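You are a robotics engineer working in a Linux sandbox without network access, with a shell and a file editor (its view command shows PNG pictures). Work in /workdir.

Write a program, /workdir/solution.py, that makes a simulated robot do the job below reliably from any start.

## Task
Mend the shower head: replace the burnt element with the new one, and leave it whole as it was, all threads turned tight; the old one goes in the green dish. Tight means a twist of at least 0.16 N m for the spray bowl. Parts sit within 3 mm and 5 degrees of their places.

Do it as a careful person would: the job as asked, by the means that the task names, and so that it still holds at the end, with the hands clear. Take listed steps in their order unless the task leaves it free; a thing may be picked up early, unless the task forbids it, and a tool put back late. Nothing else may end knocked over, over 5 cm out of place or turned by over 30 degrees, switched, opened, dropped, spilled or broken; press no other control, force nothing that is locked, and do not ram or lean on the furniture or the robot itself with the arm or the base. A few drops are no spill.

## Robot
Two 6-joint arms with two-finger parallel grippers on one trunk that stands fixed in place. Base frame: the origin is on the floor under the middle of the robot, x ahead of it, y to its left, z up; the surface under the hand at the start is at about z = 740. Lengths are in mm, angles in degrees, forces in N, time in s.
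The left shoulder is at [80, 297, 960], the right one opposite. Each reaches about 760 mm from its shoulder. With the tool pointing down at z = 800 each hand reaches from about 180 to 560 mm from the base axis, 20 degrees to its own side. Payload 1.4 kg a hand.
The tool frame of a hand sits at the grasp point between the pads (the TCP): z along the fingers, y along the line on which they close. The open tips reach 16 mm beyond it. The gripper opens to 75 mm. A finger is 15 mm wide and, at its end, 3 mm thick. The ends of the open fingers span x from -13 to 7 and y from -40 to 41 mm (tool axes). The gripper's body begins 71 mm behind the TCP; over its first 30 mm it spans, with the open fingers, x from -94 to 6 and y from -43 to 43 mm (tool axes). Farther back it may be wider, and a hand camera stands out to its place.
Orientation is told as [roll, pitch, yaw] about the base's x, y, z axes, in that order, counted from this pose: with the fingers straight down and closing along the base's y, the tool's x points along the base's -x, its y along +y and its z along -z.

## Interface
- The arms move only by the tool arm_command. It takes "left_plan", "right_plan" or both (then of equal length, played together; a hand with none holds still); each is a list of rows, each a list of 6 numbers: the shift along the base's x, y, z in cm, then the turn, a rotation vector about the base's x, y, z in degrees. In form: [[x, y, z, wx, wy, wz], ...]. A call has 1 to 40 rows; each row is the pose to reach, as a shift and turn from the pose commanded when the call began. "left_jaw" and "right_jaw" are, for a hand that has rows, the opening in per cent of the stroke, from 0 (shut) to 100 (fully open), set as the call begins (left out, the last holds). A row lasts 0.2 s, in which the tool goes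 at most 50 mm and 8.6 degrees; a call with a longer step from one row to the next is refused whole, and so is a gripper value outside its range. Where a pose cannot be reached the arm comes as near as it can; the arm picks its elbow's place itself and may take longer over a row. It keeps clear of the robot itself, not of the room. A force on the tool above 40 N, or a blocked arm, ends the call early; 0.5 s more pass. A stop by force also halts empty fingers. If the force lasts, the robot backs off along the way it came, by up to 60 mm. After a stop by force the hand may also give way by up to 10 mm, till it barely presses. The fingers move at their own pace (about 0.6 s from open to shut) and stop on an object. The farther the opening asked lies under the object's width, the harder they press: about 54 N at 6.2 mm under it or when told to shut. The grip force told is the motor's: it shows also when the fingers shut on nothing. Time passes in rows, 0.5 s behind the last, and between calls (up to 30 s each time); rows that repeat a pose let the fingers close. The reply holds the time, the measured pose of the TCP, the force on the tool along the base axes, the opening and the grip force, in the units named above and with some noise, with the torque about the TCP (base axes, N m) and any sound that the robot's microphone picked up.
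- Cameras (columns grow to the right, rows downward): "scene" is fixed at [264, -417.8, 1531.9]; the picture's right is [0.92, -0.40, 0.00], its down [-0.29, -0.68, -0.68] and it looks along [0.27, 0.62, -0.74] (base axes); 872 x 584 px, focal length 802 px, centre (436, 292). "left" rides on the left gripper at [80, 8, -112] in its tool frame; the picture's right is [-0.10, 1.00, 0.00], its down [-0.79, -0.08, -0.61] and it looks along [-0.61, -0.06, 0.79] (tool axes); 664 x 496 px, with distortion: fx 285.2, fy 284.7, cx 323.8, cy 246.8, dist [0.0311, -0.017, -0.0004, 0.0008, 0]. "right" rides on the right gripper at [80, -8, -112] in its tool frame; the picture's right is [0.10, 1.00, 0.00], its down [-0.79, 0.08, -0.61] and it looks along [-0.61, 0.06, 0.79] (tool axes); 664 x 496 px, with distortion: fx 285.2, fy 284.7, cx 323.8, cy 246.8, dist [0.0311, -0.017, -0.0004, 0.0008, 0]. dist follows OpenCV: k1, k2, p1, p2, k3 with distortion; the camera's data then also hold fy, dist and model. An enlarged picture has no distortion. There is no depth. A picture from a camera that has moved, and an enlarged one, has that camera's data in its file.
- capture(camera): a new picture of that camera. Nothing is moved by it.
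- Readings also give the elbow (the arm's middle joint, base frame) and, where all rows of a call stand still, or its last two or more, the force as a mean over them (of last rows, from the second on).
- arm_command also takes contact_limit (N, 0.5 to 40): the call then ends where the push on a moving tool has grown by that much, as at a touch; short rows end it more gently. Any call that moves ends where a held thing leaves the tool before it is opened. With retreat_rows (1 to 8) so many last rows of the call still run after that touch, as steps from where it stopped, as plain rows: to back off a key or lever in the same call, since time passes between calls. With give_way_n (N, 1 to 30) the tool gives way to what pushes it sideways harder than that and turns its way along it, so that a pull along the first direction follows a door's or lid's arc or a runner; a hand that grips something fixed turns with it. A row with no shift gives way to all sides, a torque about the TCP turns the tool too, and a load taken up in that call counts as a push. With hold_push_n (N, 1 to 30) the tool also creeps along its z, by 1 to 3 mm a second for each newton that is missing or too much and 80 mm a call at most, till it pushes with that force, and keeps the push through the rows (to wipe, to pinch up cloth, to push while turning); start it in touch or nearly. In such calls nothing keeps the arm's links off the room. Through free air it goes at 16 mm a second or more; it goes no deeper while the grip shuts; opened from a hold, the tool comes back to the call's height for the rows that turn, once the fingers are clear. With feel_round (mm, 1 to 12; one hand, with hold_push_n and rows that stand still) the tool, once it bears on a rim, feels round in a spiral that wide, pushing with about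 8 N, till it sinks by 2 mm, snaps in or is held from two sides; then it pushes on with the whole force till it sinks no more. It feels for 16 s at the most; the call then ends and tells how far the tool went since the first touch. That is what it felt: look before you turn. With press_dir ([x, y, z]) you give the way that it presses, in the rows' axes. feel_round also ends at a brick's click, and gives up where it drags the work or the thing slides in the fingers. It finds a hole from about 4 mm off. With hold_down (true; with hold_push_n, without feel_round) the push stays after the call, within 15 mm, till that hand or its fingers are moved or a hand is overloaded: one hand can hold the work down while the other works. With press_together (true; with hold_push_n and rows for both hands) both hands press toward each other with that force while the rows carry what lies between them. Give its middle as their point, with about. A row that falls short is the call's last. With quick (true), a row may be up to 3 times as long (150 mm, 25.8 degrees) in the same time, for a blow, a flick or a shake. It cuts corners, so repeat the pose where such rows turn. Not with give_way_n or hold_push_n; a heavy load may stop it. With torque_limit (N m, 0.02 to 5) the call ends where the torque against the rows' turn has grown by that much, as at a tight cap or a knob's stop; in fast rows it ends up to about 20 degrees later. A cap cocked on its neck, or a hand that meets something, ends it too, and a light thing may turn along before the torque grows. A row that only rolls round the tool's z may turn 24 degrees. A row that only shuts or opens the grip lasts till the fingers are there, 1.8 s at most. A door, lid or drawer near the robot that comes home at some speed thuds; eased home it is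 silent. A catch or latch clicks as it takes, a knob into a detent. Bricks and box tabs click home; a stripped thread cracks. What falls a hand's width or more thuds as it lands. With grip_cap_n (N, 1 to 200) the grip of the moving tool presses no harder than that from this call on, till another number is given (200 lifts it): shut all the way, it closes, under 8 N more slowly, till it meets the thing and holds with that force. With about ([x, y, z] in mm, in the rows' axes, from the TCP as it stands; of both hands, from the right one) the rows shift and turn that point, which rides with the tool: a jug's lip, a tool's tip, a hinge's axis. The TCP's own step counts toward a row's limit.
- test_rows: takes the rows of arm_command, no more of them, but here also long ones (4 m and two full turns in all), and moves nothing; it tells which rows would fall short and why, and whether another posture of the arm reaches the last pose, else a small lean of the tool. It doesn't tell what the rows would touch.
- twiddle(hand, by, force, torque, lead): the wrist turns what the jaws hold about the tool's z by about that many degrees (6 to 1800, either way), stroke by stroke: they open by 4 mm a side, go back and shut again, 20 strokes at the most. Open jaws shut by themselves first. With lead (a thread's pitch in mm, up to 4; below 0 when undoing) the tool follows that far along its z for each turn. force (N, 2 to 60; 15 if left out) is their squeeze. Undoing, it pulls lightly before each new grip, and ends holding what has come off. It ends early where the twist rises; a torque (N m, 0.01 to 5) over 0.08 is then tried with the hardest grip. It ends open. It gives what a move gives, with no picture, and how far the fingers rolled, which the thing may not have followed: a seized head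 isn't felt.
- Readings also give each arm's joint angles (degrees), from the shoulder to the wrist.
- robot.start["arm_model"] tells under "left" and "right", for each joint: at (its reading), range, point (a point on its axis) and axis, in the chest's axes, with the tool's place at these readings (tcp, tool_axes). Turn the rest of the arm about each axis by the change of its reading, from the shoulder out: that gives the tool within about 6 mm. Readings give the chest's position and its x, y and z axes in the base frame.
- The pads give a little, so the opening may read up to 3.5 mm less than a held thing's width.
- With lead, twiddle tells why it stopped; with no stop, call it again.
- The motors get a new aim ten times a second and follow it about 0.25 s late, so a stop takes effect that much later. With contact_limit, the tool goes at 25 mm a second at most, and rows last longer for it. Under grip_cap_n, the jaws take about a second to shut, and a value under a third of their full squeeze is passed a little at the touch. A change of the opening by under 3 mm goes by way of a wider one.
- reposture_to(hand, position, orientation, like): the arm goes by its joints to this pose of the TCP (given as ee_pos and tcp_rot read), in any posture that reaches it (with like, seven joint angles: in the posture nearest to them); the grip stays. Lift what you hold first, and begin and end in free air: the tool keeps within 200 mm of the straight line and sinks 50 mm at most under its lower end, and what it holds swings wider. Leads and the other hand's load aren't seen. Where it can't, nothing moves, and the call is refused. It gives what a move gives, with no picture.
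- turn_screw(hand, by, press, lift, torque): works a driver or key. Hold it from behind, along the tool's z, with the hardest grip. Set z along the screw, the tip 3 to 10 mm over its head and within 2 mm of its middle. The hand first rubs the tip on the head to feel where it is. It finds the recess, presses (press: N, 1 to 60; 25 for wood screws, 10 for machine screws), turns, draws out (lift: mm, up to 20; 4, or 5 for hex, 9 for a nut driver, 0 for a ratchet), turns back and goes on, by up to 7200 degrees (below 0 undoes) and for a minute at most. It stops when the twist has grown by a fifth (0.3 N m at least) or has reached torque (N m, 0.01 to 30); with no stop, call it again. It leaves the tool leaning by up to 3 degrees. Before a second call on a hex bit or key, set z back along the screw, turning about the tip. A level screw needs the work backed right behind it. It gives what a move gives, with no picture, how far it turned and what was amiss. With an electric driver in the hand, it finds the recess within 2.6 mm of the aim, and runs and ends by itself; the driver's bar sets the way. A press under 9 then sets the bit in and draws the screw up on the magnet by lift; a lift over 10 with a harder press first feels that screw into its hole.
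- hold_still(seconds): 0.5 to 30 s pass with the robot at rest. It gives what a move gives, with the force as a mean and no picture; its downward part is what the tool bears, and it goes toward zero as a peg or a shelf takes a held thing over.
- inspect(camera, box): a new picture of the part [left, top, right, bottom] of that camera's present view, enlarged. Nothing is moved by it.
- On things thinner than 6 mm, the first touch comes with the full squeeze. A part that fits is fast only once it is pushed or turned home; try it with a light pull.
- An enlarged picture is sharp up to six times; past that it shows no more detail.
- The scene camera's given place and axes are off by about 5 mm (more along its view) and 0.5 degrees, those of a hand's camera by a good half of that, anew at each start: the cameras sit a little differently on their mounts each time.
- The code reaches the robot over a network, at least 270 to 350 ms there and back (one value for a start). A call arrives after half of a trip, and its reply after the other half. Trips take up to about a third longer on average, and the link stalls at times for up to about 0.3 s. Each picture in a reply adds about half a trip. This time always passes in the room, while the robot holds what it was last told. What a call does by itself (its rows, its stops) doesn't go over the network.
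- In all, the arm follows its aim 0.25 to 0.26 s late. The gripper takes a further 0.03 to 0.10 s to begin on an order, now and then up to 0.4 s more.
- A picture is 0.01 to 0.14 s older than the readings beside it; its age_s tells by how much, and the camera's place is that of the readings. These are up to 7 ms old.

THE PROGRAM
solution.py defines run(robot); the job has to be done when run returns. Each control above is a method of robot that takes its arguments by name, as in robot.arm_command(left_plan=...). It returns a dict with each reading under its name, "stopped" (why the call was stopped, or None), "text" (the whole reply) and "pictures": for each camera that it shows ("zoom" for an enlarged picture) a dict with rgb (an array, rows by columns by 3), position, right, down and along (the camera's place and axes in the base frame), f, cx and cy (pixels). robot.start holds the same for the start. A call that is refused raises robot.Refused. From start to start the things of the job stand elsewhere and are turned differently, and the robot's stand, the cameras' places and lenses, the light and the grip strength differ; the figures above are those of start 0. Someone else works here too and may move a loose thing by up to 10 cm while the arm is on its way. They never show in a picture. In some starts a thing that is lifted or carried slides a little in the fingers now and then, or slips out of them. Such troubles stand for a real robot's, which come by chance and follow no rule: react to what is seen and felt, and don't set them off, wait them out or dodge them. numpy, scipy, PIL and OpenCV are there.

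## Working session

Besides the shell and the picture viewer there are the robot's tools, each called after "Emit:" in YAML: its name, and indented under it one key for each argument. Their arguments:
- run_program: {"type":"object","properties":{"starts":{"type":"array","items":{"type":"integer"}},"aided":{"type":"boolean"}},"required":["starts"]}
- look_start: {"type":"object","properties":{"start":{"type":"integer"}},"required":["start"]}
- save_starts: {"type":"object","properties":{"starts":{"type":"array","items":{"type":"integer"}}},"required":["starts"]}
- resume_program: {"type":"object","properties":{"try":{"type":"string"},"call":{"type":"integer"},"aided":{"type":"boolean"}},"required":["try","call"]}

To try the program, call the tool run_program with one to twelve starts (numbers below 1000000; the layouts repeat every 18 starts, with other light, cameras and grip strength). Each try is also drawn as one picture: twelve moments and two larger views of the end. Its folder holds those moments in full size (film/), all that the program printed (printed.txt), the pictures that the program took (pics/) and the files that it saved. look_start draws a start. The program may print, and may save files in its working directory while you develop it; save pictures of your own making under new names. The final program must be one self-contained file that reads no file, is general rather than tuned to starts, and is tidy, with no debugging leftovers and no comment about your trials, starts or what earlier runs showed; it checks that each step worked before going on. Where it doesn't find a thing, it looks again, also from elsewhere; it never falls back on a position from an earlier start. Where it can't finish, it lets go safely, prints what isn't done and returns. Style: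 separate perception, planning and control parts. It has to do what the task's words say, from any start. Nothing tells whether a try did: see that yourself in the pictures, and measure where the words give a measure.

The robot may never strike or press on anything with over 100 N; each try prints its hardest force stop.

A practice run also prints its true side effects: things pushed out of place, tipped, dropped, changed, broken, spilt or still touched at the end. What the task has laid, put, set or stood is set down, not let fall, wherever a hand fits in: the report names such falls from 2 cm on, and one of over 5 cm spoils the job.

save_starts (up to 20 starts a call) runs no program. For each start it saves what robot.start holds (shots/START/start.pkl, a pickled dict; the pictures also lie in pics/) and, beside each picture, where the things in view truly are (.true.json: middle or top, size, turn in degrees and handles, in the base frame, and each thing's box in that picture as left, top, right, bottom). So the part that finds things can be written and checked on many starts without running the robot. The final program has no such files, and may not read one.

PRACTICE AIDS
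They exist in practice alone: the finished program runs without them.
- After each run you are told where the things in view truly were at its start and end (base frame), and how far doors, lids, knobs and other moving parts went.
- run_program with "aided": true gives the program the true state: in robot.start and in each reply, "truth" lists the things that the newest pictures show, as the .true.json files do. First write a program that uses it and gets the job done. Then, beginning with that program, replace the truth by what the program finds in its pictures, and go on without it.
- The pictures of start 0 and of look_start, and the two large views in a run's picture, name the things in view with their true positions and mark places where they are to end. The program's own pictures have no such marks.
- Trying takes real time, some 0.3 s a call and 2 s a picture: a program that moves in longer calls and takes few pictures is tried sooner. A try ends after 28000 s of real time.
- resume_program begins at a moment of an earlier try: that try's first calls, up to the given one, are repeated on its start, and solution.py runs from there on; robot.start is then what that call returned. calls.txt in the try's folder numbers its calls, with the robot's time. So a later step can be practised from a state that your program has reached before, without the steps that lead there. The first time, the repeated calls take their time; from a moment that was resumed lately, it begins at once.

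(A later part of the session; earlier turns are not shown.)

```bash
cd /workdir && cat src/g_job.py dev/trace.py dev/x1.py
```

```text
# ======================================================================================
# The job
# ======================================================================================

class Part:
    """A loose part: its shape, how it is held, and where it was last seen."""

    def __init__(self, name, shape, hold, width, lean, force, colour=None):
        self.name, self.shape, self.colour = name, shape, colour
        self.hold, self.width, self.lean, self.force = hold, width, lean, force
        self.place = None

    def grasp(self, yaw, lift=0.0, lean=None):
        return grasp_pose(self.place.at(Z * self.hold) + Z * lift, yaw, self.lean if lean is None else lean)


class Bench:
    """Both hands and what they know of the work board; finds, takes and puts down parts."""

    def __init__(self, robot):
        self.rig = Rig(robot)
        self.left, self.right = Hand(self.rig, "left"), Hand(self.rig, "right")
        self.scene = SceneCamera(self.rig)
        self.bowl = Part("spray bowl", BOWL, 68.5, 33, 30, 40, is_blue)
        self.chamber = Part("chamber", CHAMBER, 46, 53, 30, 30)
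        self.burnt = Part("burnt element", ELEMENT, 43.5, 31, 30, 45)
        self.new = Part("new element", ELEMENT, 43.5, 31, 52, 45, is_red)
        self.parts = [self.bowl, self.chamber, self.burnt, self.new]
        self.housing = self.dish = None
        self.clutter = []

    def obstacles(self, *without):
        posts = [(*point[:2], BOARD_TOP + 12, 28) for point in self.clutter]
        if self.housing:
            posts += [(*self.housing.p[:2], BOARD_TOP + RIM, 53), (*self.housing.p[:2], BOARD_TOP + 31, 74),
                      (*self.housing.at(X * 95)[:2], BOARD_TOP + 33, 32)]
        else:
            posts += [(*WORK_AREA.mean(0), BOARD_TOP + 115, 600)]
        if self.dish:
            posts += [(*self.dish.at([x, y, 0])[:2], BOARD_TOP + 22, 34) for x in (-28, 28) for y in (-28, 28)]
        for part in self.parts:
            if part.place and part not in (*without, self.left.load, self.right.load):
                droop = part.shape.radius * np.hypot(*part.place.axis[:2])
                posts += [(*(part.place.at(Z * h) + Z * droop), part.shape.radius) for h in (0, part.shape.height)]
        return Obstacles(posts, self.housing)

    def rest(self, hand):
        outward = 1 if hand is self.left else -1
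        hand.tilt = np.eye(3)
        hand.travel(Pose([165, 500 * outward, 960], attitude(60 * outward, 5)), self.obstacles(), 30,
                    opening=FULL_OPENING)

    def views(self):
        """Cameras to search with, from one place after another."""
        yield self.scene
        for hand, y in ((self.left, 130), (self.right, -90), (self.left, 340), (self.left, 0)):
            if hand.load is None:
                target = np.array([500.0, y, BOARD_TOP])
                yaw = bearing(hand.side, target)
                hand.travel(Pose(target + turn(Z * yaw) @ [-130, 0, 190], attitude(yaw, 0)), self.obstacles(), 30,
                            opening=FULL_OPENING)
                yield hand
                self.rest(hand)
        yield self.scene

    def find_shower_head(self):
        for camera in self.views():
            wide = camera.look()
            for knob in patches(wide, is_blue, BOARD_TOP + 102, 120)[:3]:
                guess = Pose([*knob[:2], BOARD_TOP + BOWL_SEAT])
                view = camera.look(guess.at(Z * 20), 125)
                fit = locate(view, BOWL, guess, 45)
                if fit.share < 0.45:
                    continue
                bowl = at_height(view, fit.pose, BOWL, guess.p[2] + BOWL.height / 2)
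                handle = find_handle(view, fit.pose)
                if handle is not None:
                    self.bowl.place = Pose(bowl.p)
                    self.housing = Pose(bowl.p - Z * BOWL_SEAT, turn(Z * handle))
                    self.note_surroundings(wide)
                    return
        raise Trouble("the shower head isn't to be seen")

    def note_surroundings(self, wide):
        inner = BOARD_SPAN + [[30, 30], [-30, -30]]
        self.clutter = [point for point in patches(wide, is_wood, BOARD_TOP + 8, 400)
                        if np.all((self.housing.local(point)[:2] > inner[0]) & (self.housing.local(point)[:2] < inner[1]))]
        for point in patches(wide, is_green, BOARD_TOP + 16, 1500)[:1]:
            self.dish = find_dish(wide, point, 45).pose
        for point in patches(wide, is_red, BOARD_TOP + 38, 80)[:1]:
            self.new.place = Pose([*point[:2], BOARD_TOP])

    def sight(self, hand, part, reach=8.0):
        """Looks closely at a part near its last place and notes where it is."""
        guess = part.place
        view = hand.look(guess.at(Z * part.shape.height * 0.55), 1.3 * max(part.shape.radius, 26) + reach)
        fit = locate(view, part.shape, guess, reach)
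        if part is self.bowl:
            fit = fit_nozzles(view, fit.pose)
        if fit.share < 0.45:
            raise Lost(f"the {part.name} isn't where it was")
        part.place = fit.pose
        if part is not self.new and angle_between(fit.pose.axis, Z) < 8:
            part.place, = hand.level(fit.pose)
        return part.place

    def home_in(self, hand, part, yaw, lift=0.0, reach=6.0, within=0.9, opening=None):
        """Brings the open fingers to a part, or over it, by sight."""
        for attempt in range(5):
            goal = part.grasp(yaw, lift)
            if attempt and np.linalg.norm(goal.p - hand.pose.p) < within + 0.15 * attempt:
                return
            hand.follow([goal], STEADY, opening=opening)
            self.sight(hand, part, reach)

    def reach_for(self, hand, part, yaw):
        """Comes from afar to just over a part."""
        hand.travel(part.grasp(yaw, 45), self.obstacles(), opening=FULL_OPENING)
        self.sight(hand, part, 35)
        self.home_in(hand, part, yaw, 22, within=3.0, opening=min(part.width + 20, FULL_OPENING))

    def take(self, hand, part):
        hand.close(part.force)
        if abs(hand.width - part.width) > 4:
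            hand.open(min(part.width + 25, FULL_OPENING))
            raise Lost(f"the fingers missed the {part.name}")
        hand.load, hand.grip = part, hand.pose.inverse() @ part.place

    def best_yaw(self, hand, part, lifts=(0, 45), yaws=None):
        body, obstacles = Body(part.width + 20), self.obstacles(part)
        yaws = yaws_around(hand.side, part.place.p) if yaws is None else yaws
        merits = [ease(hand.side, [part.grasp(yaw, lift) for lift in lifts], body, obstacles)
                  - abs(yaw - bearing(hand.side, part.place.p)) / 200 for yaw in yaws]
        return yaws[int(np.argmax(merits))]

    def parking_place(self, hand, part, lean):
        """A free spot on the board, out of the way of the work at the housing."""
        obstacles, best = self.obstacles(part), (-np.inf, None)
        for x, y in itertools.product(np.arange(-40, 161, 20), np.arange(-280, 281, 20)):
            spot = Pose(self.housing.at([x, y, 0]))
            room = obstacles.clearance(load_pegs(part.shape, spot))
            tool = grasp_pose(spot.at(Z * part.hold), bearing(hand.side, spot.p), lean)
            merit = (min(room - 55, 0) + min(np.hypot(x, y) - part.shape.radius - 175, 0) - np.hypot(x, y) / 20
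                     + min(joint_margin(hand.side, tool) - 35, 0) + min(obstacles.clearance(hand.body.pegs(tool)) - 30, 0))
            best = max(best, (merit, spot), key=lambda item: item[0])
        return best[1]

    def put_down(self, hand, spot):
        """Stands the held part on the board and lets go."""
        part = hand.load
        yaw = bearing(hand.side, spot.p)
        goal = Pose(spot.p, turn(Z * (yaw - heading(hand.pose.R[:, 1]) + 90)) @ swing((hand.pose @ hand.grip).axis, Z)
                    @ (hand.pose @ hand.grip).R) @ hand.grip.inverse()
        hand.travel(goal.shifted(Z * 14), self.obstacles(), 14, STEADY)
        self.check_grip(hand)
        hand.press(3, 2.0)
        part.place = hand.pose @ hand.grip
        hand.open(min(part.width + 22, FULL_OPENING))
        hand.shift(Z * 30, STEADY)
        self.sight(hand, part, 10)

    def check_grip(self, hand, reach=8.0):
        """Looks at the held part and notes how it sits in the fingers."""
        part = hand.load
        guess = hand.pose @ hand.grip
        view = hand.look(guess.at(Z * part.shape.height * 0.55), 1.3 * max(part.shape.radius, 26) + reach)
        fit = locate(view, part.shape, hand.pose @ hand.grip, reach, sway=(10, 10, 0.01))
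        if part is self.bowl:
            fit = fit_nozzles(view, fit.pose)
        if fit.share > 0.45:
            hand.grip = hand.pose.inverse() @ fit.pose
        return fit.share > 0.45


STROKE = 120.0


class Job(Bench):
    def prepare(self):
        for hand in (self.right, self.left):
            self.rest(hand)
        self.find_shower_head()

    def stroke_yaws(self):
        """The yaws, from first to last in the undoing sense, over which the hand turns the bowl."""
        yaws = yaws_around("left", self.housing.p)
        margins = np.array([joint_margin("left", self.bowl.grasp(yaw, 10)) for yaw in yaws])
        count = int(STROKE / 5) + 1
        first = int(np.argmax([margins[k:k + count].min() for k in range(len(yaws) - count + 1)]))
        return np.linspace(yaws[first], yaws[first] + STROKE, 5)

    def rehearse(self, yaws):
        """Swings the open hand round the knob; returns the commands that keep it truly centred."""
        hand, way = self.left, []
        aim, spin = hand.pose, self.bowl.place.yaw
        for k, yaw in enumerate(yaws):
            if k:
                arc = [aim.turned(turn(Z * a), aim.at(PAD)) for a in np.linspace(0, yaw - yaws[k - 1], 7)]
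                hand.follow(arc, origin=aim)
                aim = arc[-1]
                self.sight(hand, self.bowl, 10)
            wanted = self.bowl.grasp(yaw + wrap(self.bowl.place.yaw - spin, NOZZLE_PERIOD), 12)
            way.append(Pose(aim.p + wanted.p - hand.pose.p, wanted.R @ hand.pose.R.T @ aim.R))
        return way

    def swing_hand(self, way, start, end, rise=0.0, pace=STEADY, **options):
        """Turns the hand round the knob along a rehearsed way, between two fractions of it."""
        poses = []
        for f in np.linspace(start, end, int(abs(end - start) * STROKE / 2) + 2):
            k = int(np.clip(f * (len(way) - 1), 0, len(way) - 2))
            a, b, part = way[k], way[k + 1], f * (len(way) - 1) - k
            axes = turn(part * turn_vector(b.R @ a.R.T)) @ a.R
            pad = a.at(PAD) + part * (b.at(PAD) - a.at(PAD)) + Z * rise * (f - start) / (end - start)
            poses.append(Pose(pad - axes @ PAD, axes))
        return self.left.follow(poses[1:], pace, poses[0], **options)

    def watch(self):
        """Brings the right camera to where it sees the side of the housing."""
        yaw = bearing("right", self.housing.p)
        eye = Pose(self.housing.p + turn(Z * yaw) @ [-350, 0, 290], attitude(yaw, 36) @ self.right.eye.R)
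        self.right.travel(eye @ self.right.eye.inverse(), self.obstacles(), opening=0)
        self.watched = self.housing

    def see_joint(self, height, reach=10.0):
        """The housing and the bowl, expected at a height over it, as the right camera sees both."""
        hand = self.right
        view = hand.look(self.watched.at(Z * (height + 60) / 2), (height + 60) / 2 + 25 + reach)
        bowl = fit_nozzles(view, locate(view, BOWL, Pose(self.watched.p + Z * height), reach).pose)
        if bowl.share < 0.4:
            raise Trouble("the right camera can't make out the bowl")
        housing = locate(view, HOUSING_SIDE, Pose(bowl.pose.at(-Z * height), bowl.pose.R), 8, [(BOWL, bowl.pose)], sway=(3, 1, 0.01))
        self.watched, bowl = hand.level(housing.pose, bowl.pose)
        return self.watched, bowl


# ---------------- development only ----------------
import pickle as _pk, base64 as _b64, time as _tm
from PIL import Image as _Im
np.set_printoptions(precision=1,suppress=True,linewidth=200)
class Tracer:
    def __init__(s,robot):
        s._r=robot; s.start=robot.start; s.Refused=robot.Refused; s.n=0; s.truth={}; s.job=None; s.t=0
    def __getattr__(s,name):
        def f(**kw):
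            r=getattr(s._r,name)(**kw); s.n+=1; _T[0]=s
            t=r.get('truth')
            if t: s.truth={o['name']:o for o in (t['things'] if isinstance(t,dict) else t)}
            if 'time' in r and name not in('capture','inspect'):
                s.t=r['time']
                h=kw.get('hand') or ('left' if 'left_plan' in kw or 'right_plan' not in kw else 'right')
                plan=kw.get(h+'_plan'); o={k:v for k,v in kw.items() if not k.endswith('_plan')}
                ex=[l for l in r['text'].split('\n') if not l.startswith(("left joints","right joints",'left_','right_','time','chest'))]
                print(f"[{s.n}] t={r['time']} {name[:4]} {h} {len(plan) if plan else ''} {np.array(plan[-1])*[10,10,10,1,1,1] if plan else ''} {o or ''} -> p={r[h+'_ee_pos']} r={r[h+'_tcp_rot']} F={r[h+'_wrist_force']} Tz={r[h+'_torque'][2]} w={r[h+'_width']} g={r[h+'_grasp_force']} {ex or ''}")
            else: print(f"[{s.n}] {name} {kw}")
            return r
        return f
_T=[None]; _cnt=[0]
def tr(*names):
    T=_T[0].truth; print('      TRUE',[(n,T[n]['centre'],T[n]['yaw'],T[n]['tilt']) for n in T if 'centre' in T[n] and any(k in n for k in names)])
def _name(shape):
    return next((k for k,v in globals().items() if v is shape and k.isupper()),'shape')
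def _draw(view,shape,pose,others,tag):
    im=view.rgb.copy()
    p,px,n,sg=visible_edges(view,shape,pose,others)
    if len(p):
        o,c=nearest_edges(view,px,n,sg,2.5)
        for u,oo,cc in zip(px,o,c): cv2.circle(im,tuple(np.round(u*16).astype(int).tolist()),12,(0,255,0) if abs(oo)<1.2 and cc>.05 else (255,0,255),-1,cv2.LINE_AA,4)
    _cnt[0]+=1
    _Im.fromarray(im).save(f'fit{_T[0].n:03d}_{_cnt[0]:03d}_{tag}.jpg',quality=85)
_locate=locate
def locate(view,shape,guess,reach,others=(),**kw):
    f=_locate(view,shape,guess,reach,others,**kw)
    print(f"      fit {_name(shape)} p={f.pose.p} d={f.pose.p-guess.p} tilt={f.pose.axis*57.3} yaw={f.pose.yaw:.1f} share={f.share:.2f} n={f.count:.0f}")
    if DRAW: _draw(view,shape,f.pose,others,_name(shape))
    return f
_noz=fit_nozzles
def fit_nozzles(view,pose):
    f=_noz(view,pose)
    print(f"      dots p={f.pose.p} tilt={f.pose.axis[:2]*57.3} yaw={f.pose.yaw:.1f} share={f.share:.2f} n={f.count:.0f}")
    return f
DRAW=True
_SH={k:v for k,v in globals().items() if isinstance(v,Shape)}
def _enc(o,job):
    if isinstance(o,Pose): return ('P',o.p.tolist(),o.R.tolist())
    if isinstance(o,np.ndarray): return ('A',o.tolist())
    if isinstance(o,Part): return ('part',job.parts.index(o))
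    if isinstance(o,(list,tuple)): return ('L',[_enc(x,job) for x in o])
    if isinstance(o,(bool,str,type(None))): return ('V',o)
    if isinstance(o,(int,float,np.number)): return ('V',float(o))
    return None
def _dec(e,job):
    return {'P':lambda:Pose(e[1],e[2]),'A':lambda:np.array(e[1]),'part':lambda:job.parts[e[1]],'L':lambda:[_dec(x,job) for x in e[1]],'V':lambda:e[1]}[e[0]]()
def checkpoint(job,tag):
    job.rig.call('hold_still',seconds=0.5)
    st={'job':{k:_enc(v,job) for k,v in vars(job).items() if k not in('parts','bowl','chamber','burnt','new') and _enc(v,job)},
        'places':[_enc(p.place,job) for p in job.parts],
        'hands':{h.side:{k:_enc(v,job) for k,v in vars(h).items() if _enc(v,job)} for h in (job.left,job.right)},
        'wide':{k:(v.f,v.centre.tolist(),v.size.tolist(),_enc(v.camera,job)) for k,v in job.rig.wide.items()},'n':job.rig.robot.n}
    open(f'state_{tag}.txt','w').write(repr(st)); print(f'=== checkpoint {tag} at call {job.rig.robot.n}')
def restore(robot,st):
    job=Job.__new__(Job); R=Tracer(robot); R.n=st['n']; _T[0]=R
    def rig_init(s,robot):
        s.robot=robot; s.readings=dict(robot.start); s.wide={}
        for k,(f,c,sz,cam) in st['wide'].items():
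            v=View.__new__(View); v.f,v.centre,v.size,v.camera=f,np.array(c),np.array(sz),_dec(cam,None); s.wide[k]=v
    Rig.__init__=rig_init; job.__init__(R)
    for k,e in st['job'].items(): setattr(job,k,_dec(e,job))
    for p,e in zip(job.parts,st['places']): p.place=_dec(e,job)
    for h in (job.left,job.right):
        for k,e in st['hands'][h.side].items(): setattr(h,k,_dec(e,job))
    return job
def run(robot):
    j=Job(Tracer(robot)); j.prepare(); L=j.left
    print('housing',j.housing.p,j.housing.yaw,'dish',j.dish and j.dish.p,'new',j.new.place and j.new.place.p,j.clutter)
    for h in (j.left,j.right): print(h.calibrate(),(h.eye@h.mount.inverse()).p)
    yaws=j.stroke_yaws(); print(yaws)
    j.watch(); print([p.p for p in j.see_joint(36,45)])
    j.reach_for(L,j.bowl,yaws[0])
    j.home_in(L,j.bowl,yaws[0],12,opening=65)
    j.undo=j.rehearse(yaws); j.home_in(L,j.bowl,yaws[-1],12); j.redo=j.rehearse(yaws[::-1])
    for w in (j.undo,j.redo):
        for k in w: print(k.at(PAD)-w[0].at(PAD),turn_vector(k.R@w[0].R.T))
    j.yaws=yaws
    checkpoint(j,'rehearsed')
    for k in range(7):
        j.home_in(L,j.bowl,yaws[0],opening=50); tr('bowl','housing')
        print('STROKE',k,j.bowl.place.p,j.bowl.place.yaw)
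        j.take(L,j.bowl)
        j.swing_hand(j.undo,0,1,1.0)
        j.check_grip(L); tr('bowl','housing')
        L.open(52)
        j.swing_hand(j.redo,0,1)
        j.sight(L,j.bowl)
    checkpoint(j,'840')
    print([p.p for p in j.see_joint(43,10)])
```

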